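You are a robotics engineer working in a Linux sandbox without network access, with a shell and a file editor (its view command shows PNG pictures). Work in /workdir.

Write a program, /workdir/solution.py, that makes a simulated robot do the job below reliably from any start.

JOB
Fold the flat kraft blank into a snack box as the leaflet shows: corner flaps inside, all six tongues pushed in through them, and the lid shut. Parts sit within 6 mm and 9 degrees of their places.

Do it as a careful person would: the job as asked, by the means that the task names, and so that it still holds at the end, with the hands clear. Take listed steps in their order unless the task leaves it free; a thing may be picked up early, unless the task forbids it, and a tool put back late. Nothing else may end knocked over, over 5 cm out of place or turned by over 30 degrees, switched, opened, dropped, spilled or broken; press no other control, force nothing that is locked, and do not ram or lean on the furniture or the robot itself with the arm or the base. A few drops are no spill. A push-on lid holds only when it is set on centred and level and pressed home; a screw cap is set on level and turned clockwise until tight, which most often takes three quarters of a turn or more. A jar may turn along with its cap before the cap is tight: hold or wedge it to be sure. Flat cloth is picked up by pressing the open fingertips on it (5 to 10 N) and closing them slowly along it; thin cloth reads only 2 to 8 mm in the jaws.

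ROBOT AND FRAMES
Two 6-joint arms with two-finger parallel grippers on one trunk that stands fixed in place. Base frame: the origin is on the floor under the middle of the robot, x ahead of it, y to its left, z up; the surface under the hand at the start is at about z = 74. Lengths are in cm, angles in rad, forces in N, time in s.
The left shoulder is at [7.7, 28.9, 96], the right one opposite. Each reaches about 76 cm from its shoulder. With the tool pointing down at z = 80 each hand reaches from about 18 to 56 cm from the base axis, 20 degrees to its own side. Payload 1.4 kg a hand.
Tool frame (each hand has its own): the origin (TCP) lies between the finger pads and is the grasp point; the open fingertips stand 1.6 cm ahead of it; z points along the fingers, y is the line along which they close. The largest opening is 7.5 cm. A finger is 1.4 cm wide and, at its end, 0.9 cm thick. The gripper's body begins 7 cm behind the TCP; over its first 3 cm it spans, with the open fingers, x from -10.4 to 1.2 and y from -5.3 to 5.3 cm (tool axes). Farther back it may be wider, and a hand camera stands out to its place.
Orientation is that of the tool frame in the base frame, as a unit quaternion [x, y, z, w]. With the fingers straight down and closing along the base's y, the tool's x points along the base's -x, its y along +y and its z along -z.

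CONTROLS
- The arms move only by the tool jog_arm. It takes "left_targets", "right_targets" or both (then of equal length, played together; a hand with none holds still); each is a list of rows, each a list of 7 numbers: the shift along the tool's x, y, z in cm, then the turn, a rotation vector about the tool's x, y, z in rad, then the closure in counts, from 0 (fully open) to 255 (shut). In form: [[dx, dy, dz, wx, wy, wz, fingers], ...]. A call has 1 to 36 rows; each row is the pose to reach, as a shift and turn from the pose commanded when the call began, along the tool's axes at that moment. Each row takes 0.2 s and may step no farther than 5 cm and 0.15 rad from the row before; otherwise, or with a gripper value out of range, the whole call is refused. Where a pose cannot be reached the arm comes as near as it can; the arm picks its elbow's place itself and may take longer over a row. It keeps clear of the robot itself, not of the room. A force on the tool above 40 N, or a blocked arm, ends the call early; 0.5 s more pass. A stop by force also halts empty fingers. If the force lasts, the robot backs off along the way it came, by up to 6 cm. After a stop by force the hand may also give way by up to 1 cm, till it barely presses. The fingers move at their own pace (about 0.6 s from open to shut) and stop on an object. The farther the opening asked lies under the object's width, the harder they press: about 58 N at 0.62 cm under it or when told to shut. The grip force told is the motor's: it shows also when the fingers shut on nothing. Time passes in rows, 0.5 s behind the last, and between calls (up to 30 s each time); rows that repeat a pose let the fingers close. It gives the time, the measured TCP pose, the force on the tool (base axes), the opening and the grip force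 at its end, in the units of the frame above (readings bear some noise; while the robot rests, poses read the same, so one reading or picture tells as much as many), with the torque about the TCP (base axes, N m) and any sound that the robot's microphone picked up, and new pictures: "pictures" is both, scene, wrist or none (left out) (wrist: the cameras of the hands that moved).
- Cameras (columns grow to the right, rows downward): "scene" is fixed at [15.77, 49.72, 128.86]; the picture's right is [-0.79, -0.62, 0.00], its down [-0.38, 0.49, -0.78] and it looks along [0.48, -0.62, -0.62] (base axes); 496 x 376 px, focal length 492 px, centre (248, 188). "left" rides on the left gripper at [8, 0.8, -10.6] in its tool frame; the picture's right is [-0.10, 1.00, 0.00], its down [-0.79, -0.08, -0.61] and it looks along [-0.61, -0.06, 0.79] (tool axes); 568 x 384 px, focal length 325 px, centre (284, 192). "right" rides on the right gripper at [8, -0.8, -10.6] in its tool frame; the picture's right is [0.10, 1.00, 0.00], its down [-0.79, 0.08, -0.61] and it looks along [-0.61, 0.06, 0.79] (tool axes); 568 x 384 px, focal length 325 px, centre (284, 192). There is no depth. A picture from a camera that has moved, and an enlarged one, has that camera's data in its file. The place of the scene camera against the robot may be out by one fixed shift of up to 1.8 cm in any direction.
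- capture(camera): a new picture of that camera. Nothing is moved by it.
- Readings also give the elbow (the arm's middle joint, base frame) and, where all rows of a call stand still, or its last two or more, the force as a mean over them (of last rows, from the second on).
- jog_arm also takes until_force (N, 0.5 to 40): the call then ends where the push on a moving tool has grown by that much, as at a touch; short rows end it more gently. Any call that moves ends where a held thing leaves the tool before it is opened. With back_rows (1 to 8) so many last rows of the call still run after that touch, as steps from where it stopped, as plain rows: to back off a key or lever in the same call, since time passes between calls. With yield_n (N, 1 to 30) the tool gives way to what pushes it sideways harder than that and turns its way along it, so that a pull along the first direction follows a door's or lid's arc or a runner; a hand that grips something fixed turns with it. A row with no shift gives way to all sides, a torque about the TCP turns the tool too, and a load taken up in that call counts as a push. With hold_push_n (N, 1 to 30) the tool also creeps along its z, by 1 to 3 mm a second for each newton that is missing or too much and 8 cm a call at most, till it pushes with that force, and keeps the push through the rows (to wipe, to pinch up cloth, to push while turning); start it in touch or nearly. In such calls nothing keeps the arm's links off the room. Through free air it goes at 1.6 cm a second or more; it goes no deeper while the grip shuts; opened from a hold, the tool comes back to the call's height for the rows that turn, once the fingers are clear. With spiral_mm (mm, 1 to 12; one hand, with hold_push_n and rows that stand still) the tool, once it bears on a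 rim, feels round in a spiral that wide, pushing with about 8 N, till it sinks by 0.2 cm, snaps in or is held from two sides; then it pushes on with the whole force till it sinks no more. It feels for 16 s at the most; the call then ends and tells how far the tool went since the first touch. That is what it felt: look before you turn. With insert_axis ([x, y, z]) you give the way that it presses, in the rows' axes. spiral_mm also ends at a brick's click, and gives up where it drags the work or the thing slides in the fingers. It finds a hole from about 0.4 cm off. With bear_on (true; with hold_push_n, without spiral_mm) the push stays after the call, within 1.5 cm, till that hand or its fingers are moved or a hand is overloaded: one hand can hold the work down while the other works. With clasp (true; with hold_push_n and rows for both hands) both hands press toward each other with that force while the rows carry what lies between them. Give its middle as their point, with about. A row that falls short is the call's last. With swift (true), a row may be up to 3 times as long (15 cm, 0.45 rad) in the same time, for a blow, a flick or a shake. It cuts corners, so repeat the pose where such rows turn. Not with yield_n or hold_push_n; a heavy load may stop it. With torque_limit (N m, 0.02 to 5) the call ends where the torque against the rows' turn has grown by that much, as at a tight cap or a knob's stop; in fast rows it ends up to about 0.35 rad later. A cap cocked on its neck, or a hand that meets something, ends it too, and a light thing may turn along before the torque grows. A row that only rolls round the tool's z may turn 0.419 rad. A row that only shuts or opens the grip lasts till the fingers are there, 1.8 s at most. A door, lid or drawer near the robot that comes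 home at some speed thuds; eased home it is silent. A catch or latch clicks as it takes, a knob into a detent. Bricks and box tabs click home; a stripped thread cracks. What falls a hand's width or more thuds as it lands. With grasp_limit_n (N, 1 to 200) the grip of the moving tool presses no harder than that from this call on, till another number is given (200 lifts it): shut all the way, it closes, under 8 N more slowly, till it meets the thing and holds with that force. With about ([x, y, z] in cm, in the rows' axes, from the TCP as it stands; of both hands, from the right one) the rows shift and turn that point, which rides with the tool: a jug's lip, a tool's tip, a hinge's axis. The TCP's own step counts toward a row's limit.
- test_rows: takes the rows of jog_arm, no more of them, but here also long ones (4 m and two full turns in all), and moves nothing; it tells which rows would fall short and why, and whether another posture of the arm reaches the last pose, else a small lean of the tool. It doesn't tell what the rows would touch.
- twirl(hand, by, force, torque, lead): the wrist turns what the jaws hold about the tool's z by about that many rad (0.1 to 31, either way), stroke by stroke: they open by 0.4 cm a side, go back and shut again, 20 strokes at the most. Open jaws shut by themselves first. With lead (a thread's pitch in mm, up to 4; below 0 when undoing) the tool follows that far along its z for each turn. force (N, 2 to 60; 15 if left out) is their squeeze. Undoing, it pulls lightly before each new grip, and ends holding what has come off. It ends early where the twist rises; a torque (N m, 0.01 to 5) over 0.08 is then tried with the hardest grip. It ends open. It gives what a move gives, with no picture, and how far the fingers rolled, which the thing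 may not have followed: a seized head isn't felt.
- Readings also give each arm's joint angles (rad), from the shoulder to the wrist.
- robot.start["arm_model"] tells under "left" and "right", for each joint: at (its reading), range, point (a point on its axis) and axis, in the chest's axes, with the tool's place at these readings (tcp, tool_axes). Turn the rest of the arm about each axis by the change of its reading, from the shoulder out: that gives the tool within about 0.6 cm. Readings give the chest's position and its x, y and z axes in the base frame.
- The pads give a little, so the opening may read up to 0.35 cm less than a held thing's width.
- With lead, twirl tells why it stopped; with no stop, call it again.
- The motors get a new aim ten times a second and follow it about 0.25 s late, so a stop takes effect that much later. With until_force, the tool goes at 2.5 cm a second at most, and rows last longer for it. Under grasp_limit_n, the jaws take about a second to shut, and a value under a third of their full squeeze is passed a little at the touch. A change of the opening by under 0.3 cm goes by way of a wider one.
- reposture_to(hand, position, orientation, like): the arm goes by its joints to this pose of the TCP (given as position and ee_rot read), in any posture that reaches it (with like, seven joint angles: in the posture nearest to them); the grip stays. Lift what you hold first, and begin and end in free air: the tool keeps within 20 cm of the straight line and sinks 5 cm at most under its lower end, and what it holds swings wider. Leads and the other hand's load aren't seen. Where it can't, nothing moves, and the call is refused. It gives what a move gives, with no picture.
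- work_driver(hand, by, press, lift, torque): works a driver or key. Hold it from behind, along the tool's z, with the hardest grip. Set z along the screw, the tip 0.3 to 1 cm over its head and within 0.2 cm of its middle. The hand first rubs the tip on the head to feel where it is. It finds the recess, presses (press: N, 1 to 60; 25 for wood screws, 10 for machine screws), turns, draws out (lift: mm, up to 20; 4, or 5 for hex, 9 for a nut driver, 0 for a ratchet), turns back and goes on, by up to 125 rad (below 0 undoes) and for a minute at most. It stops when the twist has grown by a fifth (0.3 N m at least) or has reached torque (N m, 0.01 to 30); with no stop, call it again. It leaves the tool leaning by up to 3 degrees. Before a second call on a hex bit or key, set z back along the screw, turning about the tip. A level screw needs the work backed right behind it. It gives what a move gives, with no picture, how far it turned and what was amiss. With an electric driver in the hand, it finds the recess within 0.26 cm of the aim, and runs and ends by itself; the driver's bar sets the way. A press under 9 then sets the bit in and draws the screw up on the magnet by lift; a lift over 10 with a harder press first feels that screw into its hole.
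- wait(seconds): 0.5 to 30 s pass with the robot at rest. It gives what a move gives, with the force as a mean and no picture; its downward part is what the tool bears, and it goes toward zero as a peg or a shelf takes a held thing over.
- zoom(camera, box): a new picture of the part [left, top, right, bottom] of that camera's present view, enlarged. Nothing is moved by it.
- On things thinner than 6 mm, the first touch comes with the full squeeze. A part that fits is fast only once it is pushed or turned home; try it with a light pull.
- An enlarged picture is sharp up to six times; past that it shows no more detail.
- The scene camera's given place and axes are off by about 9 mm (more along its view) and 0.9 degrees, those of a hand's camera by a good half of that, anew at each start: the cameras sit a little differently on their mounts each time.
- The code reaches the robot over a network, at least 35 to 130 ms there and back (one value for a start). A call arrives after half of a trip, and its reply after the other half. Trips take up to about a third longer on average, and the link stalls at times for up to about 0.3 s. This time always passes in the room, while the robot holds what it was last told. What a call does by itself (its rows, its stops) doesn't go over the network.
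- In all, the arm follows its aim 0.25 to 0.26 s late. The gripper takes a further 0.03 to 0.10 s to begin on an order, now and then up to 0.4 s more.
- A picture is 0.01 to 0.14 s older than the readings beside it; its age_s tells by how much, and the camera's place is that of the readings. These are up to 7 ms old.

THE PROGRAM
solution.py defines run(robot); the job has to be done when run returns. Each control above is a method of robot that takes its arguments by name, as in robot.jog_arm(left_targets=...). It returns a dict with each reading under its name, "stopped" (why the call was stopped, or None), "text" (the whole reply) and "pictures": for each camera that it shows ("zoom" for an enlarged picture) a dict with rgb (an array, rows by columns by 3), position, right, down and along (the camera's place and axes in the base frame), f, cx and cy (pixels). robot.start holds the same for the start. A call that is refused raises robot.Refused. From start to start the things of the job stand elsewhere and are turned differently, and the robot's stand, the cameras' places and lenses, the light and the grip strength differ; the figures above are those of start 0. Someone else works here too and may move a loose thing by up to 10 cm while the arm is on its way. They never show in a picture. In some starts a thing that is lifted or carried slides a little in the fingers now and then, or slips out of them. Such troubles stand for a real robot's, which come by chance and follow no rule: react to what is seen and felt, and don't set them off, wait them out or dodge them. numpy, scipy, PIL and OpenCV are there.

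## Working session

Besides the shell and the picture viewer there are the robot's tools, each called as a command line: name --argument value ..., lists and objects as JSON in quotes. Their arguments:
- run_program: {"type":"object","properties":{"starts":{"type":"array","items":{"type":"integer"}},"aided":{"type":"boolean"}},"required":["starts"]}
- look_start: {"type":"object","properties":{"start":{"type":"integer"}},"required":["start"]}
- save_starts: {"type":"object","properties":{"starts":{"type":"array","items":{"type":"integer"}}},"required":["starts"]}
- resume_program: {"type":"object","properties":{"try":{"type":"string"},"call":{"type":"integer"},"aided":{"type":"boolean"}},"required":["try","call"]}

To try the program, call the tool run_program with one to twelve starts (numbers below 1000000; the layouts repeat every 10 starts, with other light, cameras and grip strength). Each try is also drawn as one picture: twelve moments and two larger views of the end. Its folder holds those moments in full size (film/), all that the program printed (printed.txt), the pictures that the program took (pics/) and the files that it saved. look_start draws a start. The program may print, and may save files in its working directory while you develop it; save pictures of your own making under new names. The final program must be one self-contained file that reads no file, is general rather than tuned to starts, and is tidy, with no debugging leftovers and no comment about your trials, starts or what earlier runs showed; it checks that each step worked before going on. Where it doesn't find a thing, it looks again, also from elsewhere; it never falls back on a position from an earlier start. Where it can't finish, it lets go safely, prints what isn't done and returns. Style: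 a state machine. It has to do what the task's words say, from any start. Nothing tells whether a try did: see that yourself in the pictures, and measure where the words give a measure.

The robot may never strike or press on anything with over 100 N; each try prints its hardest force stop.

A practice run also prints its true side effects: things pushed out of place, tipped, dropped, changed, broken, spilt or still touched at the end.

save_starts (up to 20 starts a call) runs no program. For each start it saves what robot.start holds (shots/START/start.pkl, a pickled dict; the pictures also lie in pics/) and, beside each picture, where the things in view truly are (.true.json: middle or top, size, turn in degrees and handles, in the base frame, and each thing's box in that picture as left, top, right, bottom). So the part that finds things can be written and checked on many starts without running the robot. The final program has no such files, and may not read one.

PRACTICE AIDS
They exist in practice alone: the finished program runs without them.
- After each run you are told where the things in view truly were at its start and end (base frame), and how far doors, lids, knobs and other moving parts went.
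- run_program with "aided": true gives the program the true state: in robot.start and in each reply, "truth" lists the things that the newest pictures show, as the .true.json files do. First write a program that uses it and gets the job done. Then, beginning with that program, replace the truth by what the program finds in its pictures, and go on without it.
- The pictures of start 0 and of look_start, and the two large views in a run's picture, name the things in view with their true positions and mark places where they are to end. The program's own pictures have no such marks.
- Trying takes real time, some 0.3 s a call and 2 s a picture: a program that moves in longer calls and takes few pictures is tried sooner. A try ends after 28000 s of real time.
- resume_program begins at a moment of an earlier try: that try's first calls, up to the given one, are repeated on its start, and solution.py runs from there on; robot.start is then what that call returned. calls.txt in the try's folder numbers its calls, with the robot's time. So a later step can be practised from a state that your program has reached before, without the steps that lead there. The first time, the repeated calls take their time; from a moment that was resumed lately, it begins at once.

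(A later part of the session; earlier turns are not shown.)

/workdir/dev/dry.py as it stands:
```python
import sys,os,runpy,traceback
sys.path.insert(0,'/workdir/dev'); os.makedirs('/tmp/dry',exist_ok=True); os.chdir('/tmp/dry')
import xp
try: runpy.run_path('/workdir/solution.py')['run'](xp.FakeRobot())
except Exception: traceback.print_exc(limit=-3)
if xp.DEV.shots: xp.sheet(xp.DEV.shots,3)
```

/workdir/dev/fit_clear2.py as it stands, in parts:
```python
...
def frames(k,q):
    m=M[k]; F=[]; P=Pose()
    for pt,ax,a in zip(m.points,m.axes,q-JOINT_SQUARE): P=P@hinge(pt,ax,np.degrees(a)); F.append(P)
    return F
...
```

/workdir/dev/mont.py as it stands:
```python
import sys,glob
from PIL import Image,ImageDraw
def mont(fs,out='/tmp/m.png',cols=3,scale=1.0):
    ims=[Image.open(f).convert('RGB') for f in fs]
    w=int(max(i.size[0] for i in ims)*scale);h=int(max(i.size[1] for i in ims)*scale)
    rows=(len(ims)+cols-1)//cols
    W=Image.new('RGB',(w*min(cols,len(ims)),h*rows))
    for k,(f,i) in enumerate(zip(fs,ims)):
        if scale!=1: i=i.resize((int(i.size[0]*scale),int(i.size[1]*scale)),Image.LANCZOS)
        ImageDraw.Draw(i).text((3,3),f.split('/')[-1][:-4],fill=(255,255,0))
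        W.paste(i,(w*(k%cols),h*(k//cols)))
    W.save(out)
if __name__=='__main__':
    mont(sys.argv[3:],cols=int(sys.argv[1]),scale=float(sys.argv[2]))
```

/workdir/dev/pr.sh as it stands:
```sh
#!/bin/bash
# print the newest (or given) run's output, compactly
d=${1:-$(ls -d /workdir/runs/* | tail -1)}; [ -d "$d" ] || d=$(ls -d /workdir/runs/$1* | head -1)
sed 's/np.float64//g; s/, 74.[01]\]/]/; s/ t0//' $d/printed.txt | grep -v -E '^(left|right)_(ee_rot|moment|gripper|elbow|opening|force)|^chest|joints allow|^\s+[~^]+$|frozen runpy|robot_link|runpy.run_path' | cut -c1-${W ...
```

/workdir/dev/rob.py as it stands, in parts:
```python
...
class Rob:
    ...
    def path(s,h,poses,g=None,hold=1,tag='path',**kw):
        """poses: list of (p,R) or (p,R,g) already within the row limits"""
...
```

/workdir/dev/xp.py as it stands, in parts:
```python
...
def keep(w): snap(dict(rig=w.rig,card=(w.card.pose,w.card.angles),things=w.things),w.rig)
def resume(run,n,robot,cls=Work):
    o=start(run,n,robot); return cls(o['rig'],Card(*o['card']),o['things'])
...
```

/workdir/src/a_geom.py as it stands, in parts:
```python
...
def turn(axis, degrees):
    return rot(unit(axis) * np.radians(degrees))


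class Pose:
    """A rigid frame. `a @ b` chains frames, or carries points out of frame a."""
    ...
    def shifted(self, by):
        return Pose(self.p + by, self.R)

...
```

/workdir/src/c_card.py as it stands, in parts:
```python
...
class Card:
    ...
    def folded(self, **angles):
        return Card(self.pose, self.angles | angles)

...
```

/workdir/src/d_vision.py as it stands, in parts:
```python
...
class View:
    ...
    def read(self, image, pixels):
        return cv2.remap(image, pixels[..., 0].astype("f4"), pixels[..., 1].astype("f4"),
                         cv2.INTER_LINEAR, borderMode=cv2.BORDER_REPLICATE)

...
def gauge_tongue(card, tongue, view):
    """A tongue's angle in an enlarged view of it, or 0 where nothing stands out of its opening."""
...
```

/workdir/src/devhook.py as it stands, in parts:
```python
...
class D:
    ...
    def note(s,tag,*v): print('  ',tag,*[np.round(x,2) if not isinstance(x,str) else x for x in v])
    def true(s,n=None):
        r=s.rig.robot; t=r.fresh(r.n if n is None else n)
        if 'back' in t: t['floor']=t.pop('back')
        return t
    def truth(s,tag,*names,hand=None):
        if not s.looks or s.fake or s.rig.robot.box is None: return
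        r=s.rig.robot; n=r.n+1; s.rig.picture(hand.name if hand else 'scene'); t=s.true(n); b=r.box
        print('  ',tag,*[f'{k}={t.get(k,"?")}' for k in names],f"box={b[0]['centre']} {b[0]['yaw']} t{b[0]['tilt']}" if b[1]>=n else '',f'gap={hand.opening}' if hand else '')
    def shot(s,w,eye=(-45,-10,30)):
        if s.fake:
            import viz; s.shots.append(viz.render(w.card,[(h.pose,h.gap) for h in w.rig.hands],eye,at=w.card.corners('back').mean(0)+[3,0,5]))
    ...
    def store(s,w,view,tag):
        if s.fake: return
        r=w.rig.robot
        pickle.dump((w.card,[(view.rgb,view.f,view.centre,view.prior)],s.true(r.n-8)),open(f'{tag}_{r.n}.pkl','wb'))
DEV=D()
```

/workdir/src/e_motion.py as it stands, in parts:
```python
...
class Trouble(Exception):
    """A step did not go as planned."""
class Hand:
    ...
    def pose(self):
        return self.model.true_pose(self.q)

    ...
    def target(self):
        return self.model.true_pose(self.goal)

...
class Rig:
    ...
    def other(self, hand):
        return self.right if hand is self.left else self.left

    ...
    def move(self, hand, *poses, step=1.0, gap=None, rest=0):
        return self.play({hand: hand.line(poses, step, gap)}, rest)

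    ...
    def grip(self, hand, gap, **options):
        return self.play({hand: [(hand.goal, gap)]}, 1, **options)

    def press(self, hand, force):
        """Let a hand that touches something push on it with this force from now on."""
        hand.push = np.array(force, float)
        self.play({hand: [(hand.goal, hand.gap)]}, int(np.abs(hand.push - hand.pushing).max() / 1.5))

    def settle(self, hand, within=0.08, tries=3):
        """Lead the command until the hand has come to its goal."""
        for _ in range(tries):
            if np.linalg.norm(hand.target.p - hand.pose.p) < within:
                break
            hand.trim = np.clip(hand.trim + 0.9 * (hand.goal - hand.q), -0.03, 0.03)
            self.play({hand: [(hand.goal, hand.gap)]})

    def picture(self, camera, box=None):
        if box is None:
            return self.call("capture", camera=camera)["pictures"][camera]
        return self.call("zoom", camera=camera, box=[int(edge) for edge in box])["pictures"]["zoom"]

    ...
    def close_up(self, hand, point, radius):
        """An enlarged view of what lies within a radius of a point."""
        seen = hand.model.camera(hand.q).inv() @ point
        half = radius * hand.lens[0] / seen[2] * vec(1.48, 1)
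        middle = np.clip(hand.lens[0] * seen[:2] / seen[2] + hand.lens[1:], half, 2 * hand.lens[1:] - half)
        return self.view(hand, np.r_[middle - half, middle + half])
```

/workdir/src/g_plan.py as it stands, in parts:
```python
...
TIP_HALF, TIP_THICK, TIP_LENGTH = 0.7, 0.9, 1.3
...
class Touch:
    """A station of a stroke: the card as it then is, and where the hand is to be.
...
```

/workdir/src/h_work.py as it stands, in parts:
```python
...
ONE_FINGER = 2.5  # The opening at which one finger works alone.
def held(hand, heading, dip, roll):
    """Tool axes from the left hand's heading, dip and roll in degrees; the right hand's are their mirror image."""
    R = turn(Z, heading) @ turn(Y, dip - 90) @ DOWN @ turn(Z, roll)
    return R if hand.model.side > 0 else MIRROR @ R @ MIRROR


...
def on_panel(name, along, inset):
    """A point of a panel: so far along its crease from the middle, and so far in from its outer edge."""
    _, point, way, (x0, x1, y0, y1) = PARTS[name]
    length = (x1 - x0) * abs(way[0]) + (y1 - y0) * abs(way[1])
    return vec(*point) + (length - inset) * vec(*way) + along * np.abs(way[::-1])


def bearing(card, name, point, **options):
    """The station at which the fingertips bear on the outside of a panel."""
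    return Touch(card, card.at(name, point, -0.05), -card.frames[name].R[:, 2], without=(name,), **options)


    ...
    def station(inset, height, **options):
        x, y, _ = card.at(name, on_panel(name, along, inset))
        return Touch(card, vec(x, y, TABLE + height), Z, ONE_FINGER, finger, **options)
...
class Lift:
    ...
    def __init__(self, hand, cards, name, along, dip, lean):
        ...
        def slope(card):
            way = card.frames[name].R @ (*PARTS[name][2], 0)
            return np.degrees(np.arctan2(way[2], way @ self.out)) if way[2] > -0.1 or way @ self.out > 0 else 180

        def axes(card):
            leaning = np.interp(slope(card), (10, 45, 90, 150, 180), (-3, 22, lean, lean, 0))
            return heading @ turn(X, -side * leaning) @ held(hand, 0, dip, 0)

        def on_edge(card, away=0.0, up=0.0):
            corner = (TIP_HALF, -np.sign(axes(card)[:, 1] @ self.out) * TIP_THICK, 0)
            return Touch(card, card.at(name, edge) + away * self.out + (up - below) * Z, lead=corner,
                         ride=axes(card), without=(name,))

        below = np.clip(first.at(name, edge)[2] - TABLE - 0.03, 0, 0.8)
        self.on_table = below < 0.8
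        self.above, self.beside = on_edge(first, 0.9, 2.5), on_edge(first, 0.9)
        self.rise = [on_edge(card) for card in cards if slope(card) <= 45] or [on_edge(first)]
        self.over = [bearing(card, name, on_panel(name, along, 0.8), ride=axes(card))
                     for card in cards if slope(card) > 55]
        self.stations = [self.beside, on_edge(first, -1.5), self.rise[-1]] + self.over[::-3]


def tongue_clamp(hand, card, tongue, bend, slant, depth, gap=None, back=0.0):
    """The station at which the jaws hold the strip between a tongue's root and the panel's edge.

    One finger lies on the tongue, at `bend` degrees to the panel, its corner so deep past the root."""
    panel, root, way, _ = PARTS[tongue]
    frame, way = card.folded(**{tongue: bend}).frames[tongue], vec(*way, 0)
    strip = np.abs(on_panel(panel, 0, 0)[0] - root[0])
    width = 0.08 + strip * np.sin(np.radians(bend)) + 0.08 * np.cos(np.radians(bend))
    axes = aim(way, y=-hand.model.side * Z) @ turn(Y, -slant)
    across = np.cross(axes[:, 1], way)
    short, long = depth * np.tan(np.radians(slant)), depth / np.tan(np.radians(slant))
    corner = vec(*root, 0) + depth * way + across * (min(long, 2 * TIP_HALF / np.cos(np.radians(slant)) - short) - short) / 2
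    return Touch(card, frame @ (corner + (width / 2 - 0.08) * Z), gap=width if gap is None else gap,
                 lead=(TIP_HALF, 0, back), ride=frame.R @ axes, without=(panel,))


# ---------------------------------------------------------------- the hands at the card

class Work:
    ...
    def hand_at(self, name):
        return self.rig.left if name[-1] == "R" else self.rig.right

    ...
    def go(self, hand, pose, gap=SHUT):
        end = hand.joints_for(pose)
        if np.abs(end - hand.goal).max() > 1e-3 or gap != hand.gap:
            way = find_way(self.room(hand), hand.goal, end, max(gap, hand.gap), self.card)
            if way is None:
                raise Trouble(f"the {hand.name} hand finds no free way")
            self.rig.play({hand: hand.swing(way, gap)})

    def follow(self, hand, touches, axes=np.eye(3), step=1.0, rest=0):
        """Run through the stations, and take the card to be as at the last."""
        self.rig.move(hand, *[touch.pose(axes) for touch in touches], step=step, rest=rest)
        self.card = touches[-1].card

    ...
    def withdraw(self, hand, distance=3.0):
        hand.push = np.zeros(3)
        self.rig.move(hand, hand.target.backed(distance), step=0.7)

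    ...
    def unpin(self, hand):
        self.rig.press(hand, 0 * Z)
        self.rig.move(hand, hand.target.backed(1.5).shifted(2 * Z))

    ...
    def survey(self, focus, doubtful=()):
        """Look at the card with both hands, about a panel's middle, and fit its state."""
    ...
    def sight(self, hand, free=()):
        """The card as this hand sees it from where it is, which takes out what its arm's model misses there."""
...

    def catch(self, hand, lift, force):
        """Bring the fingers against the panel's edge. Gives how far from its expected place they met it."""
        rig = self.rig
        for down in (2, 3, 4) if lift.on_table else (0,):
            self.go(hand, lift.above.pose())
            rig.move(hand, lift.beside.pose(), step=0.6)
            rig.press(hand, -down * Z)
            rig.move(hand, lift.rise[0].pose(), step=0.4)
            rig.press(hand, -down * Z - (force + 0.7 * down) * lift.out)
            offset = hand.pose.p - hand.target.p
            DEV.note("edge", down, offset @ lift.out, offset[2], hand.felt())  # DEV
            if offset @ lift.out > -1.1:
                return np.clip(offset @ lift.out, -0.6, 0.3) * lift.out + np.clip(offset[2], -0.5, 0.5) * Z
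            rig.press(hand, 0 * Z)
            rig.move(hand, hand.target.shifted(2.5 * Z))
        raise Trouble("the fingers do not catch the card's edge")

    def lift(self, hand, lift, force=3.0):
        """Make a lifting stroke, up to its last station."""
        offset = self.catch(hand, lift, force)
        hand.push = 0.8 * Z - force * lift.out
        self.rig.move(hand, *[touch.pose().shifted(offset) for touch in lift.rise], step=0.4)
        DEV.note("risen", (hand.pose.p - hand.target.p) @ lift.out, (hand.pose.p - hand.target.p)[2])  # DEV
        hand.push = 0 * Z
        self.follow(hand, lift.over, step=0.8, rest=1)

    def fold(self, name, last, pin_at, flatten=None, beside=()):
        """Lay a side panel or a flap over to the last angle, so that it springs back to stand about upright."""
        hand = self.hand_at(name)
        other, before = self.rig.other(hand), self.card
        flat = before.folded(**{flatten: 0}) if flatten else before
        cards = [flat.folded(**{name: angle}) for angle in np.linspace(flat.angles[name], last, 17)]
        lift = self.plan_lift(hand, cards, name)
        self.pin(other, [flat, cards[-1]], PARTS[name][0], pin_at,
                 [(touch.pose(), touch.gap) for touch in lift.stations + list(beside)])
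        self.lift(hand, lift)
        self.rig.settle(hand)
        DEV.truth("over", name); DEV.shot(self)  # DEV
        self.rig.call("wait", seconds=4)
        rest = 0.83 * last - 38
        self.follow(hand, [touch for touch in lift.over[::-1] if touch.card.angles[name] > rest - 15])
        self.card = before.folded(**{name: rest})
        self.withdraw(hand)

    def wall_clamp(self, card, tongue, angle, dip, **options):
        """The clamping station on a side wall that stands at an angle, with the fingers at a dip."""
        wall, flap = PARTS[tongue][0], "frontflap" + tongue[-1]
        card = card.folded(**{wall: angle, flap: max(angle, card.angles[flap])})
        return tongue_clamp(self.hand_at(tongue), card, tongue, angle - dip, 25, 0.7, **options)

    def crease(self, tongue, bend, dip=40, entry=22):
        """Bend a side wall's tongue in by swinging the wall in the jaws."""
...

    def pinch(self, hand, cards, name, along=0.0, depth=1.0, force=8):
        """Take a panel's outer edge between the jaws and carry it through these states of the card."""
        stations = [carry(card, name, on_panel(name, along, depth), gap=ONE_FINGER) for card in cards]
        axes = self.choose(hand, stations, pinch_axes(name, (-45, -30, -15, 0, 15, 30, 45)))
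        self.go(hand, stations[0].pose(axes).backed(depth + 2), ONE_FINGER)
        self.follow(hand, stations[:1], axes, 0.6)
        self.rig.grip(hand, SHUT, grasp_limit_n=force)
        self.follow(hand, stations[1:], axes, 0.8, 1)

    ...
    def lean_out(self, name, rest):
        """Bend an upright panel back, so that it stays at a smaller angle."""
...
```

View /tmp/m.png

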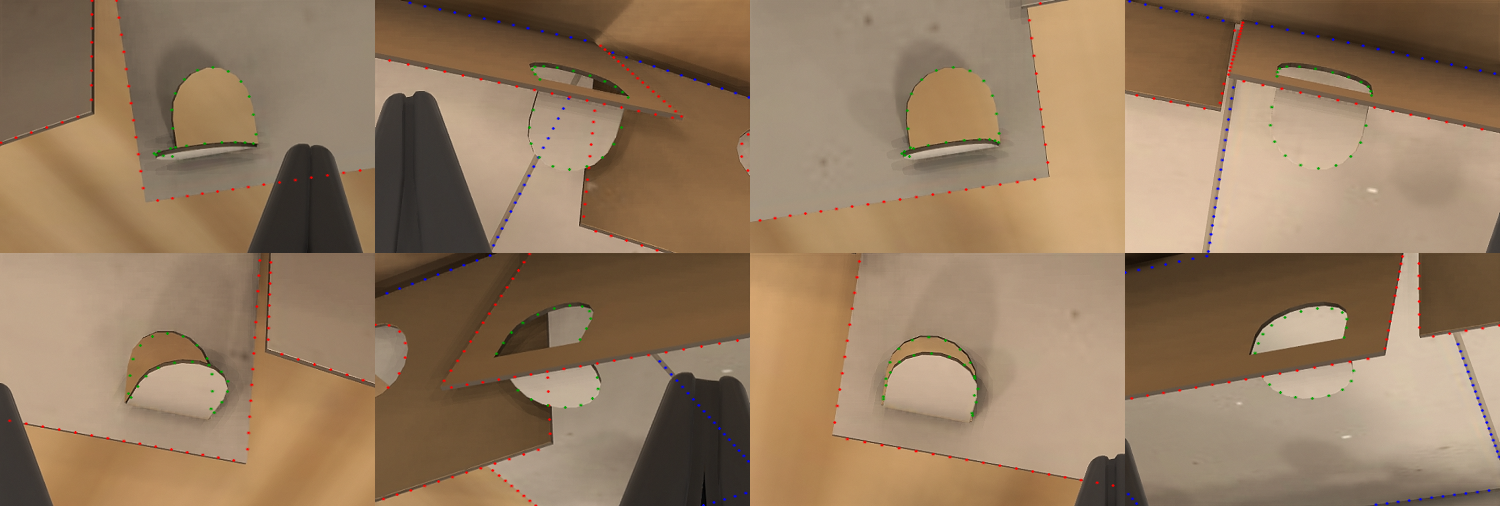

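```bash
cd /workdir; python3 - <<'E'
p='src/h_work.py'; s=open(p).read()
a=s.index('        def axes(card):'); b=s.index('def tongue_clamp(')
s=s[:a]+'''        def axes(card):
            leaning = np.interp(slope(card), (25, 90, 150, 180), (-5, lean, lean, 0))
            return heading @ turn(X, -side * leaning) @ held(hand, 0, dip, 0)

        def on_edge(card, away=0.0, up=0.0):
            corner = (TIP_HALF, -np.sign(axes(card)[:, 1] @ self.out) * TIP_THICK / 2, 0)
            return Touch(card, card.at(name, edge) + away * self.out + (up - below) * Z, lead=corner,
                         ride=axes(card), without=(name,))

        below = np.clip(first.at(name, edge)[2] - TABLE - 0.03, 0, 0.8)
        self.on_table = below < 0.8
        self.above, self.beside, self.begun = on_edge(first, 1.0, 2.5), on_edge(first, 1.0), on_edge(first, 0, 0.7)
        self.rise = [on_edge(card) for card in cards if slope(card) <= 25] or [on_edge(first)]
        self.over = [bearing(card, name, on_panel(name, along, 0.8), ride=axes(card))
                     for card in cards if slope(card) > 45]
        self.stations = [self.beside, on_edge(first, -1.5), self.over[0]] + self.over[::-3]


'''+s[b:]
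a=s.index('def tongue_clamp('); b=s.index('# ---------------------------------------------------------------- the hands at the card')
s=s[:a]+'''def tongue_jaws(hand, card, tongue, bend, slant):
    """For jaws at `bend` degrees to a tongue's panel: their frame at its root (x along the fingers' way,
    z toward the finger that lies on the panel's edge), their axes, and how high that edge is in the frame."""
    panel, root, way, _ = PARTS[tongue]
    way = vec(*way, 0)
    frame = card.folded(**{tongue: bend}).frames[tongue] @ Pose((*root, 0), np.c_[way, np.cross(Z, way), Z])
    strip = np.abs(on_panel(panel, 0, 0)[0] - root[0])
    return frame, aim(X, y=-hand.model.side * Z) @ turn(Y, -slant), strip * np.sin(np.radians(bend))


def tongue_clamp(hand, card, tongue, bend, slant=25, depth=0.7, gap=None, back=0.0):
    """The station at which the jaws hold the strip between a tongue's root and the panel's edge.

    One finger lies on the tongue, its corner so deep past the root and in the middle of the opening."""
    frame, axes, edge = tongue_jaws(hand, card, tongue, bend, slant)
    short, long = depth * np.tan(np.radians(slant)), depth / np.tan(np.radians(slant))
    aside = (min(long, 2 * TIP_HALF / np.cos(np.radians(slant)) - short) - short) / 2
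    return Touch(card, frame @ (depth * X + aside * np.cross(axes[:, 1], X) + edge / 2 * Z), gap=gap or edge + 0.1,
                 lead=(TIP_HALF, 0, back), ride=frame.R @ axes, without=(PARTS[tongue][0],))


def tongue_rule(hand, card, tongue, bend, reach, slant=25, gap=3.0):
    """The station at which one finger lies on the panel's edge like a rule and reaches so far over the tongue."""
    frame, axes, edge = tongue_jaws(hand, card, tongue, bend, slant)
    return Touch(card, frame @ (reach, 0, edge - 0.15 - gap / 2), gap=gap, lead=(0, 0, -0.5), ride=frame.R @ axes,
                 without=(PARTS[tongue][0],))


'''+s[b:]
a=s.index('    def catch(self'); b=s.index('    def fold(self')
s=s[:a]+'''    def catch(self, hand, lift, force):
        """Bring the fingers against the panel's edge and begin to lift it. Gives how far off they met it."""
        rig = self.rig
        for down in (2, 2.5, 3, 3.5) if lift.on_table else (0, 0):
            self.go(hand, lift.above.pose())
            rig.move(hand, lift.beside.pose(), step=0.6)
            rig.press(hand, -down * Z)
            rig.move(hand, lift.rise[0].pose(), step=0.4)
            rig.press(hand, -down * Z - (force + 0.7 * down) * lift.out)
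            offset = hand.pose.p - hand.target.p
            DEV.note("edge", down, offset @ lift.out, offset[2])  # DEV
            if not lift.on_table:
                return np.zeros(3)
            if offset @ lift.out > -1:
                offset = np.clip(offset @ lift.out, -0.5, 0.3) * lift.out + np.clip(offset[2], -0.5, 0.5) * Z
                hand.push = 0.6 * Z - force * lift.out
                rig.move(hand, lift.begun.pose().shifted(offset), step=0.3)
                DEV.note("begun", (hand.pose.p - hand.target.p) @ lift.out, (hand.pose.p - hand.target.p)[2])  # DEV
                if (hand.pose.p - hand.target.p) @ lift.out > -1:
                    return offset
            rig.press(hand, 0 * Z)
            rig.move(hand, hand.target.shifted(2.5 * Z))
        raise Trouble("the fingers do not catch the card's edge")

    def lift(self, hand, lift, force=3.0):
        """Make a lifting stroke, up to its last station."""
        offset = self.catch(hand, lift, force)
        hand.push = -0.8 * force * lift.out
        self.rig.move(hand, lift.rise[-1].pose().shifted(offset), lift.over[0].pose(), step=0.4)
        DEV.note("risen", (hand.pose.p - hand.target.p) @ lift.out, (hand.pose.p - hand.target.p)[2])  # DEV
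        hand.push = 0 * Z
        self.follow(hand, lift.over[1:], step=0.8, rest=1)

'''+s[b:]
a=s.index('    def wall_clamp(self'); b=s.index('    def pinch(self')
s=s[:a]+'''    def crease(self, tongue, rule=31):
        """Bend an upright side wall's tongue in too far with the jaws, and smooth it back to its proper angle."""
        rig, hand, wall, before = self.rig, self.hand_at(tongue), PARTS[tongue][0], self.card
        self.go(hand, tongue_clamp(hand, before, tongue, 42, gap=ONE_FINGER, back=2.5).pose(), ONE_FINGER)
        rig.settle(hand)
        seen = self.sight(hand, [wall])
        self.follow(hand, [tongue_clamp(hand, seen, tongue, 42)], step=0.4, rest=1)
        rig.settle(hand)
        rig.grip(hand, SHUT, grasp_limit_n=4)
        DEV.truth("clamped", wall, tongue, hand=hand)  # DEV
        pushed = seen.folded(**{wall: seen.angles[wall] + 14})
        self.follow(hand, [tongue_clamp(hand, pushed, tongue, 56)], step=0.3, rest=8)
        DEV.truth("swept", wall, tongue, hand=hand); DEV.shot(self)  # DEV
        self.follow(hand, [tongue_clamp(hand, seen, tongue, 42)], step=0.3)
        rig.move(hand, tongue_rule(hand, seen, tongue, 42, -0.3).pose(), step=0.5, gap=3.0, rest=2)
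        DEV.truth("opened", wall, tongue, hand=hand)  # DEV
        self.follow(hand, [tongue_rule(hand, seen, tongue, rule, reach) for reach in (-0.3, 1.7)], step=0.4, rest=5)
        DEV.truth("ruled", wall, tongue, hand=hand); DEV.shot(self)  # DEV
        self.withdraw(hand, 4.5)
        self.card = before.folded(**{tongue: 65})
        DEV.truth("out", wall, tongue, hand=hand)  # DEV

    def gauge(self, tongue):
        """Measure a tongue from across the card, after a survey."""
        view = self.rig.close_up(self.rig.other(self.hand_at(tongue)), self.card.at(tongue, TONGUES[tongue].mean(0)), 2.5)
        if DEV.fake: return  # DEV
        DEV.store(self, view, "zoom_" + tongue)  # DEV
        self.card = self.card.folded(**{tongue: gauge_tongue(self.card, tongue, view)})

'''+s[b:]
open(p,'w').write(s)
p='src/devhook.py'; s=open(p).read()
s=s.replace('''r=s.rig.robot; n=r.n+1; s.rig.picture(hand.name if hand else 'scene'); t=s.true(n); b=r.box''','''r=s.rig.robot; n=r.n+1; b=r.box
        for cam in ([hand.name,s.rig.other(hand).name,'scene'] if hand else ['scene','left','right']):
            s.rig.picture(cam); t=s.true(n); b=r.box
            if all(k in t for k in names): break''')
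open(p,'w').write(s)
E
cat > solution.py <<'E'
import sys
sys.path.insert(0,'/workdir/dev')
from xp import *
def run(robot):
    w=resume('046_start7',116,robot); rig=w.rig; L,R=rig.hands; DEV.verbose=DEV.fake
    w.card=w.card.folded(wallL=25,backtongueL=0)
    for name,parent,y in (('frontflap','front',-8.9),('backflap','back',8.9)):
        for n,s in SIDES.items():
            for _ in range(3):
                if w.card.angles[name+n]>80: break
                try: w.fold(name+n,152,(-2*s,y),parent)
                except Trouble as e: print(e)
                w.unpin(rig.other(w.hand_at(n))); w.survey('floor',[name+n])
    keep(w)
    for n,rules in (('R',(31,36)),('L',(26,31))):
        T=('fronttongue'+n,'backtongue'+n); h=w.hand_at(n); o=rig.other(h)
        w.fold('wall'+n,138,(-2.5*SIDES[n],0),beside=[tongue_clamp(h,w.card.folded(**{'wall'+n:a}),t,b) for t in T for a,b in ((92,56),(80,26))])
        for t,b in zip(T,rules): w.crease(t,b)
        w.lean_out('wall'+n,60)
        w.unpin(o); w.survey('wall'+n,('wall'+n,))
        for t in T: w.gauge(t)
        keep(w)
E
time python3 dev/dry.py | tail -12
```

```text
   choose L (-90, 77, -91) -0.3/-1.3
   choose L (-65, 78, 0) -0.3/-4.8
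   choose R (-65, 62, 0) -0.1/-3.2
SNAP dry call 257 
   pick R (8, 60, 10) -1.1/-1.2
   choose L (-60, 55, 30) -0.1/-0.3
   edge 0 0.0 0.0
   risen 0.0 0.0
   choose R (-23, 58, -26) -0.3/-1.2
   choose L (-65, 78, 0) -0.3/-4.5
   choose R (-65, 62, 0) -0.1/-3.2
SNAP dry call 306 
real	0m45.526s
user	0m41.396s
sys	0m1.797s
```

View /tmp/v.png

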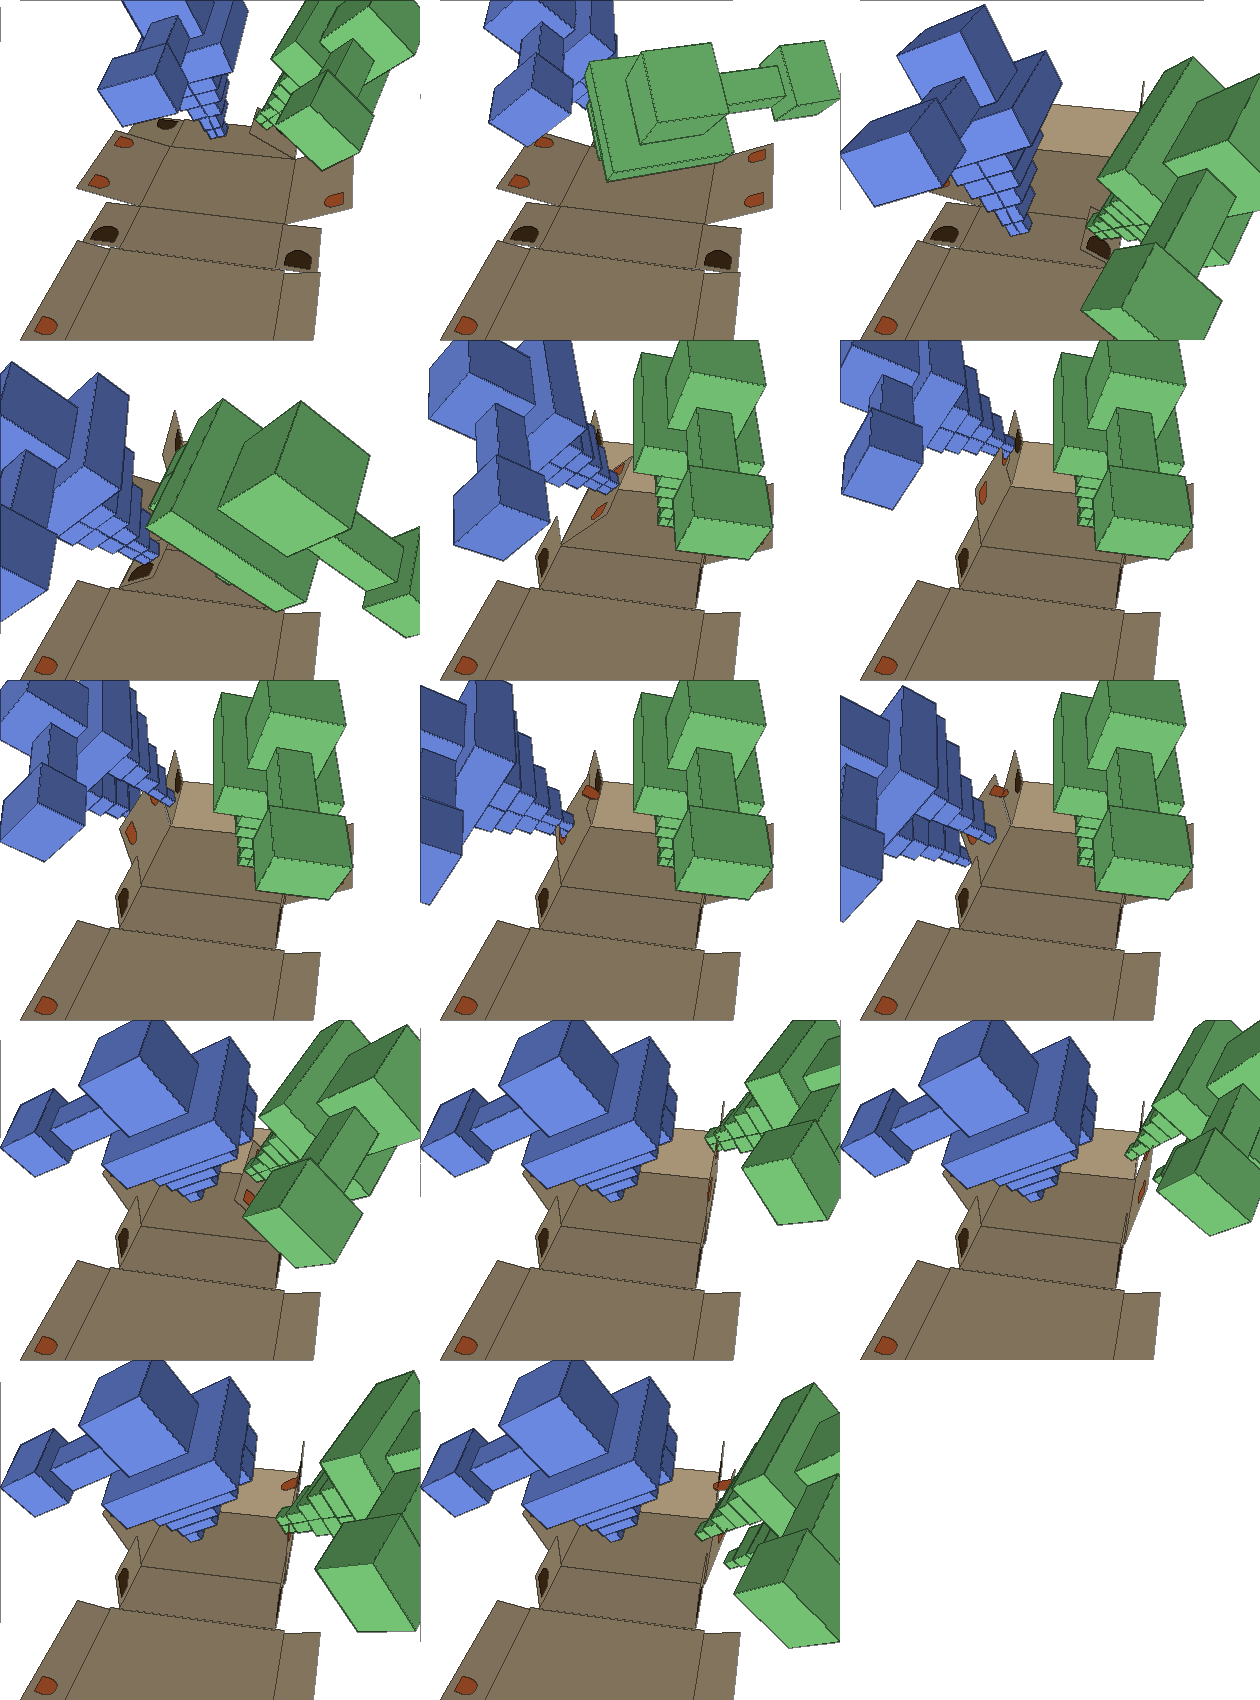

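resume_program --try "046_start7" --call 116 --aided true

```text
start 7: the program ran to its end; ended at 676 s after 260 calls; force stops 0; side effects: none; picture: runs/050_start7/film.png
truly, at the start (base frame, cm): kraft snack box middle [44.6, -4.2, 74.0], turned -1.0 degrees; kraft snack box left back tongue middle [33.1, 0.0, 75.0], turned to -0.0 degrees (shut 65.0, open 0.0); kraft snack box left lid skirt middle [36.1, 13.9, 74.3], turned to 12.0 degrees (shut 90.0, open 0.0); kraft snack box left back corner flap middle [36.3, 4.5, 74.0], turned to 0.0 degrees (shut 90.0, open 0.0); kraft snack box left lid tongue middle [35.9, 17.7, 74.4], turned to -0.0 degrees (shut 36.0, open 0.0); kraft snack box left front corner flap middle [34.7, -12.6, 74.7], turned to -0.0 degrees (shut 90.0, open 0.0); kraft snack box left front tongue middle [32.9, -7.8, 75.0], turned to -0.0 degrees (shut 65.0, open 0.0); kraft snack box left lid corner flap middle [36.1, 21.2, 74.3], turned to -0.0 degrees (shut 90.0, open 0.0); kraft snack box left wall middle [34.7, -4.0, 74.7], turned to 11.9 degrees (shut 90.0, open 0.0); kraft snack box front wall middle [44.3, -13.0, 74.7], turned to 11.8 degrees (shut 90.0, open 0.0); kraft snack box lid middle [45.0, 13.7, 74.0], turned to -0.0 degrees (shut 90.0, open 0.0); kraft snack box back wall middle [44.8, 4.7, 74.0], turned to -0.0 degrees (shut 90.0, open 0.0); large gold collar middle [43.5, -30.0, 75.7], turned -90.0 degrees; kraft snack box lid lip middle [45.2, 21.0, 74.4], turned to 12.0 degrees (shut 90.0, open 0.0); kraft snack box right front corner flap middle [54.0, -13.1, 74.7], turned to -0.0 degrees (shut 90.0, open 0.0); kraft snack box right back corner flap middle [53.2, 4.0, 74.0], turned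 to 0.0 degrees (shut 90.0, open 0.0)
truly, at the end (base frame, cm): kraft snack box middle [46.5, 0.2, 74.1], turned 91.0 degrees; kraft snack box right back tongue middle [42.5, 8.8, 78.7], turned to 43.0 degrees (shut 65.0, open 0.0); kraft snack box left back tongue middle [42.7, -8.7, 78.5], turned to 22.0 degrees (shut 65.0, open 0.0); large gold collar middle [43.5, -30.0, 75.7], turned -90.0 degrees; kraft snack box right wall middle [46.4, 8.5, 76.7], turned to 62.7 degrees (shut 90.0, open 0.0); kraft snack box left front tongue middle [50.5, -8.4, 78.8], turned to 53.8 degrees (shut 65.0, open 0.0); kraft snack box left wall middle [46.6, -8.1, 76.7], turned to 63.1 degrees (shut 90.0, open 0.0); kraft snack box right back corner flap middle [37.9, 7.0, 75.8], turned to 84.1 degrees (shut 90.0, open 0.0); kraft snack box left back corner flap middle [38.1, -6.9, 75.8], turned to 84.6 degrees (shut 90.0, open 0.0); kraft snack box back wall middle [37.6, 0.0, 74.1], turned to 0.8 degrees (shut 90.0, open 0.0); kraft snack box right front corner flap middle [54.5, 7.2, 77.4], turned to 88.0 degrees (shut 90.0, open 0.0); kraft snack box left front corner flap middle [54.7, -6.5, 77.4], turned to 89.5 degrees (shut 90.0, open 0.0); kraft snack box front wall middle [55.3, 0.3, 74.6], turned to 10.2 degrees (shut 90.0, open 0.0); kraft snack box lid middle [28.5, -0.1, 74.0], turned to -2.5 degrees (shut 90.0, open 0.0); kraft snack box left lid skirt middle [28.7, -9.0, 74.3], turned to 12.0 degrees (shut 90.0, open 0.0); kraft snack box right lid skirt middle [28.4, 8.8, 74.3], turned to 12.0 degrees (shut 90.0, open 0.0)
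truly, parts that move: kraft snack box left back tongue turns from 65 (shut) to 0 (open) degrees: -0 at the start, -0 to 47.2 on the way, 22 at the end; kraft snack box left lid skirt turns from 90 (shut) to 0 (open) degrees: 12 at the start, 12 to 12 on the way, 12 at the end; kraft snack box left back corner flap turns from 90 (shut) to 0 (open) degrees: 0 at the start, 0 to 146.3 on the way, 84.6 at the end; kraft snack box left lid tongue turns from 36 (shut) to 0 (open) degrees: -0 at the start, -0 to -0 on the way, -0 at the end; kraft snack box left front corner flap turns from 90 (shut) to 0 (open) degrees: -0 at the start, -0.1 to 152.1 on the way, 89.5 at the end; kraft snack box left front tongue turns from 65 (shut) to 0 (open) degrees: -0 at the start, -0 to 85.9 on the way, 53.8 at the end; kraft snack box left lid corner flap turns from 90 (shut) to 0 (open) degrees: -0 at the start, -0 to 0.1 on the way, 0 at the end; kraft snack box left wall turns from 90 (shut) to 0 (open) degrees: 11.9 at the start, 11.9 to 138.3 on the way, 63.1 at the end
6.5, 0.1, 74.0] 90.0 t0 
  SEEN 233 t=183 (1365, 1414) [45.7  0.8] 91.1 backflapR=85
SNAP 050_start7 call 233 
   edge 0 0.01 -0.01
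   risen -1.04 0.87
   over wallR=137.1 box=[46.5, 0.2, 74.0] 90.0 t0 
   sight (220, 230) [ 0.02 -0.21 -0.08] 79.0
   clamped wallR=78.2 fronttongueR=58.8 box=[46.5, 0.2, 74.0] 90.0 t0 gap=0.52
   swept wallR=88.0 fronttongueR=90.6 box=[46.5, 0.2, 74.0] 90.0 t0 gap=0.6
   opened wallR=77.2 fronttongueR=78.3 box=[46.5, 0.2, 74.0] 90.0 t0 gap=3.02
   ruled wallR=73.2 fronttongueR=48.5 box=[46.5, 0.2, 74.0] 90.0 t0 gap=3.02
   out wallR=66.7 fronttongueR=64.3 box=[46.5, 0.2, 74.0] 90.0 t0 gap=3.02
   sight (227, 299) [-0.09 -0.02 -0.03] 77.9
   clamped wallR=79.0 backtongueR=47.4 box=[46.5, 0.2, 74.0] 90.0 t0 gap=0.59
   swept wallR=89.1 backtongueR=79.9 box=[46.5, 0.2, 74.0] 90.0 t0 gap=0.63
   opened wallR=77.4 backtongueR=43.2 box=[46.5, 0.2, 74.0] 90.0 t0 gap=2.98
   ruled wallR=74.7 backtongueR=43.2 box=[46.5, 0.2, 74.0] 90.0 t0 gap=2.98
   out wallR=74.7 backtongueR=43.1 box=[46.5, 0.2, 74.0] 90.0 t0 gap=2.98
   leant wallR=47.4 box=[46.4, 0.2, 74.0] 91.0 t0 
  SEEN 301 t=300 (1185, 1237) [45.7  0.8] 91.4 wallR=63 backtongueR=65(43)
   gauge fronttongueR 67 19.37
   gauge backtongueR 46 13.45
SNAP 050_start7 call 303 
   edge 0 0.03 0.14
   risen -0.46 0.91
   over wallL=138.2 box=[46.4, 0.2, 74.0] 91.0 t0 
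   sight (219, 232) [ 0.09  0.18 -0.06] 79.9
   clamped wallL=79.8 fronttongueL=72.8 box=[46.4, 0.2, 74.0] 91.0 t0 gap=0.54
   swept wallL=89.1 fronttongueL=85.9 box=[46.4, 0.2, 74.0] 91.0 t0 gap=0.61
   opened wallL=79.0 fronttongueL=72.1 box=[46.4, 0.2, 74.0] 91.0 t0 gap=2.97
   ruled wallL=75.4 fronttongueL=41.8 box=[46.4, 0.2, 74.0] 91.0 t0 gap=2.97
   out wallL=70.5 fronttongueL=53.7 box=[46.4, 0.2, 74.0] 91.0 t0 gap=2.97
   sight (238, 302) [-0.04  0.16  0.06] 74.8
   clamped wallL=76.4 backtongueL=38.7 box=[46.4, 0.3, 74.0] 91.0 t0 gap=0.64
   swept wallL=86.6 backtongueL=47.2 box=[46.4, 0.3, 74.0] 91.0 t0 gap=0.73
   opened wallL=75.1 backtongueL=22.0 box=[46.4, 0.3, 74.0] 91.0 t0 gap=2.97
   ruled wallL=70.9 backtongueL=22.0 box=[46.4, 0.3, 74.0] 91.0 t0 gap=2.97
   out wallL=70.9 backtongueL=22.0 box=[46.4, 0.3, 74.0] 91.0 t0 gap=2.97
   leant wallL=47.7 box=[46.4, 0.3, 74.0] 91.0 t0 
  SEEN 374 t=419 (1115, 1184) [45.8  0.7] 91.4 wallL=63 fronttongueL=62(54) backtongueL=64(22) wallR=60(63) backflapR=87(84) backtongueR=47(43)
   gauge fronttongueL 57 17.71
   gauge backtongueL 29 1.5
SNAP 050_start7 call 376
```

```bash
cd /workdir; dev/pr.sh 050 | head -22; ls runs/050_start7/sight*; ls runs/050_start7/pics | grep png | tail -42 | tr '\n' ' '; python3 dev/mont.py 2 0.85 runs/050_start7/sight*.png
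```

```text
   edge 2 -0.24 -0.0
   begun 0.08 -0.22
   risen -0.36 0.68
   over frontflapL=151.8 box=[46.5, 0.1, 74.2] 90.0 t2 
  SEEN 143 t=41 (1275, 1428) [45.7  0.7] 91.2 front=16(8) frontflapL=83(90) frontflapR=-2(0)
   edge 2 -0.12 0.19
   begun 0.04 -0.0
   risen 0.88 0.61
   over frontflapR=150.3 box=[46.4, 0.1, 74.2] 90.0 t1 
  SEEN 170 t=83 (1405, 1446) [45.7  0.7] 91.1 front=8 frontflapL=89
   edge 2 0.03 -0.09
   begun 0.01 0.02
   risen 1.2 -0.11
   over backflapL=146.3 box=[46.5, 0.2] 90.0 
  SEEN 194 t=122 (1378, 1420) [45.7  0.8] 91.1 lid=-1 backflapL=84
   edge 2 -1.91 0.08
   edge 2.5 -2.65 0.19
   edge 3 -0.1 -0.08
   begun 0.07 -0.02
   risen 1.13 -0.05
   over backflapR=144.3 box=[46.5, 0.1] 90.0 
  SEEN 233 t=183 (1365, 1414) [45.7  0.8] 91.1 backflapR=85
runs/050_start7/sight_254.png
runs/050_start7/sight_272.png
runs/050_start7/sight_324.png
runs/050_start7/sight_343.png
232_left.png 234_right.png 264_scene.png 274_left.png 276_right.png 292_scene.png 298_left.png 302_left.png 304_left.png 308_left.png 310_left.png 312_left.png 317_left.png 321_left.png 323_left.png 327_left.png 329_left.png 331_left.png 336_scene.png 345_left.png 347_right.png 348_zoom.png 349_zoom.png 365_scene.png 371_right.png 377_right.png 378_left.png 380_right.png 383_right.png 386_right.png 388_right.png 391_right.png 397_right.png 399_right.png 402_right.png 404_right.png 406_right.png 412_scene.png 421_left.png 423_right.png 424_zoom.png 425_zoom.png 
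```

View /tmp/m.png

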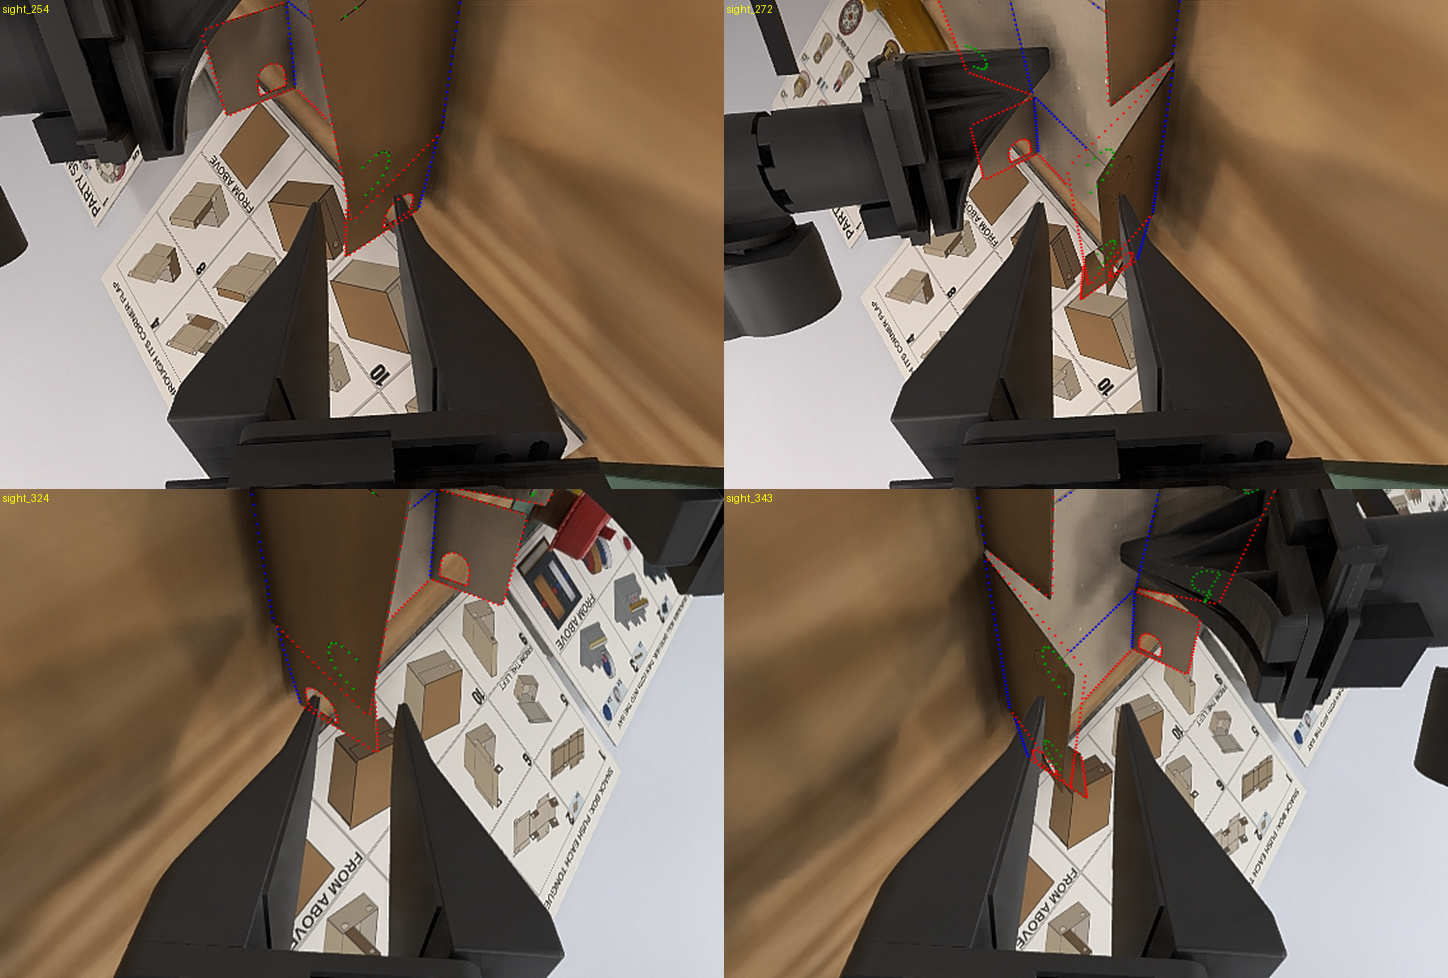

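```bash
cd /workdir; cat dev/exp_latch.py | cut -c1-220; grep -l -i "door\|latch" runs/*/solution.py; for r in 033 034 035; do echo == $r; dev/pr.sh $r | tail -14; done
```

```text
import sys
sys.path.insert(0,'/workdir/dev')
from xp import *
from h_work import carry,glide,on_panel,pinch_axes,slip_under,flap_stroke,leaning
I3=np.eye(3); G=ONE_FINGER
def tipbox(w,h,size=70):
    v=View(dict(rgb=np.zeros((384,568,3),'u1'),f=325,cx=284,cy=192),h.model.camera(h.q)); return v
def run(robot):
    o=start('038_start7',286,robot); rig=o['rig']; w=o['w']; L,R=rig.hands
    c=w.card; a=c.angles['front']; up=c.folded(front=92)
    d=up.frames['front']@(-2,-10.9,0)-c.frames['front']@(-2,-10.9,0); print(d)
    rig.move(R,R.target.shifted(d),step=.2,rest=2); w.card=up
    print(w.look('front','frontflapR','wallR',cams=('right',)),R.felt())
    A=held(L,-80,15,-90); f=lower_finger(A)
    def st(a,depth,drop=.75):
        k=w.card.folded(wallR=a); F=k.frames['wallR']; return Touch(k,F@(12.37-drop,-3.9,depth-.08),None,G,f,without=('wallR','frontflapR'))
    a0=w.card.angles['wallR']
    print(stroke_cost(w.room(L),[st(a0,-2),st(90,0),st(90,1)],A[None],lambda R:0))
    w.go(L,st(a0,-2.5).pose(A).shifted(1*Z),G); rig.settle(L)
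    w.adopt(w.off); w.locate([L,R],3); shot(w)
    a0=w.card.angles['wallR']
    w.follow(L,[st(a,-.05) for a in np.linspace(a0,86,5)],A,.4,1); rig.settle(L); print(w.look('front','frontflapR','wallR','fronttongueR',cams=('left',)),L.felt()); 
    w.locate([L,R],3); snap(o,rig)
    for d in (0,.25,.5,.75,1,1.25,1.5,1.8,2.1):
        w.follow(L,[st(90,d)],A,.15,2); n=rig.robot.n
        print(d,w.look('front','frontflapR','wallR','fronttongueR',cams=('right',),update=False),L.felt(),w.card.frames['wallR'].inv()@(L.pose@(0,f*(G+.9)/2,0)))
    rig.picture('left')
    w.follow(L,[st(90,-2.5)],A,.3,2); print(w.look('front','frontflapR','wallR','fronttongueR',cams=('right','left'),update=False)); snap(o,rig)
== 033
lifted front=0.8 frontflapL=18.3 box=[42.2, 1.2] 94.0 t1 [-1.13  1.51  1.4 ]
mid front=0.8 frontflapL=69.3 box=[42.2, 1.2] 94.0 t1 [-0.87 -0.53  0.88]
over front=0.8 frontflapL=149.2 wallL=24.5 box=[42.2, 1.2] 94.0 t1 [ 0.36  0.3  -0.47]
rest front=7.7 frontflapL=86.6 wallL=24.5 box=[42.3, 1.2] 94.0 t1
  locate [41.54  1.82 74.04] [ 0.    0.03 94.79] (857, 864) {'wallL': 25.0, 'frontflapL': 86.8, 'frontflapR': 89.6}
SNAP 033_start7 call 227 
   choose right (0, 50, 0) -0.3 -2.4
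   choose left (-45, 45, 90) -0.1 -0.4
raised front=15.5 frontflapL=84.1 frontflapR=88.4 wallR=13.4 wallL=23.5 box=[40.5, 0.2, 74.8] 79.0 t6 [-6.23  4.44 -2.3 ]
free front=6.7 frontflapL=91.2 frontflapR=88.2 wallR=12.0 wallL=23.4 box=[34.5, 0.8] 89.0 [ 0.47  1.25 -3.81]
side65 front=6.7 frontflapR=66.3 wallR=12.0 box=[34.5, 0.8] 89.0
side90 front=7.9 frontflapR=82.0 wallR=12.0 fronttongueR=-0.0 box=[34.5, 0.8] 89.0 [-0.19  0.22 -0.28] [-2.35  0.17 -3.57]
  locate [41.44  1.92 74.04] [ 0.    0.03 93.74] (218, 452) {'front': 89.5, 'wallL': 28.9, 'frontflapL': 91.6, 'wallR': 91.1, 'frontflapR': 89.3}
SNAP 033_start7 call 251 
== 034
   choose right (0, 60, 0) -0.3 -2.4
   choose left (-45, 45, 60) -0.1 -0.5
grip 0.17 front=7.8 frontflapL=91.8 box=[42.1, 1.3] 94.0
   31.140442223432736 front=26.3 frontflapL=91.8 box=[42.0, 1.2] 93.0 [-0.2  -0.04  0.97] [ 0.21  0.01 -0.24]
   55.570221111716364 front=44.5 frontflapL=92.3 box=[42.0, 1.2] 93.0 [-1.26 -0.63  1.09] [0.47 0.12 0.04]
   80.0 front=47.7 frontflapL=91.0 box=[41.6, 1.1] 89.0 [-2.64  0.92 -0.48] [ 1.88 -0.21  1.  ]
Traceback (most recent call last):
  File "solution.py", line 35, in run
    assert X_.fake or rig.robot.truth['front'][0]>60
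AssertionError
== 035
   choose right (0, 60, 0) -0.3 -2.6
   choose left (-75, 55, 60) -0.2 -0.5
  NOTE 231 stopped in row 14 (left hand): the arm was blocked (hand on something outside); the commanded pose is now the measured one ['stops so far: 1', 'stopped in row 
Traceback (most recent call last):
  File "solution.py", line 33, in run
    w.park(R); w.pin(L,pin,B,20); w.go(R,arc[0].pose(A).backed(3),3); w.follow(R,arc[:1],A,rest=1); rig.grip(R,SHUT,grasp_limit_n=2.5); shot(w); print('grip',R.opening,w.
  File "/workdir/src/h_work.py", line 65, in pin
    self.rig.press(hand, -force * Z)
  File "/workdir/src/e_motion.py", line 146, in press
    self.play({hand: [(hand.goal, hand.gap)]}, int(np.abs(hand.push - hand.pushing).max() / 1.5))
  File "/workdir/src/e_motion.py", line 131, in play
    raise Trouble(f"a move ended early: {reply['stopped'] or reply['text']}")
e_motion.Trouble: a move ended early: stopped in row 14 (left hand): the arm was blocked (hand on something outside); the commanded pose is now the measured one
```

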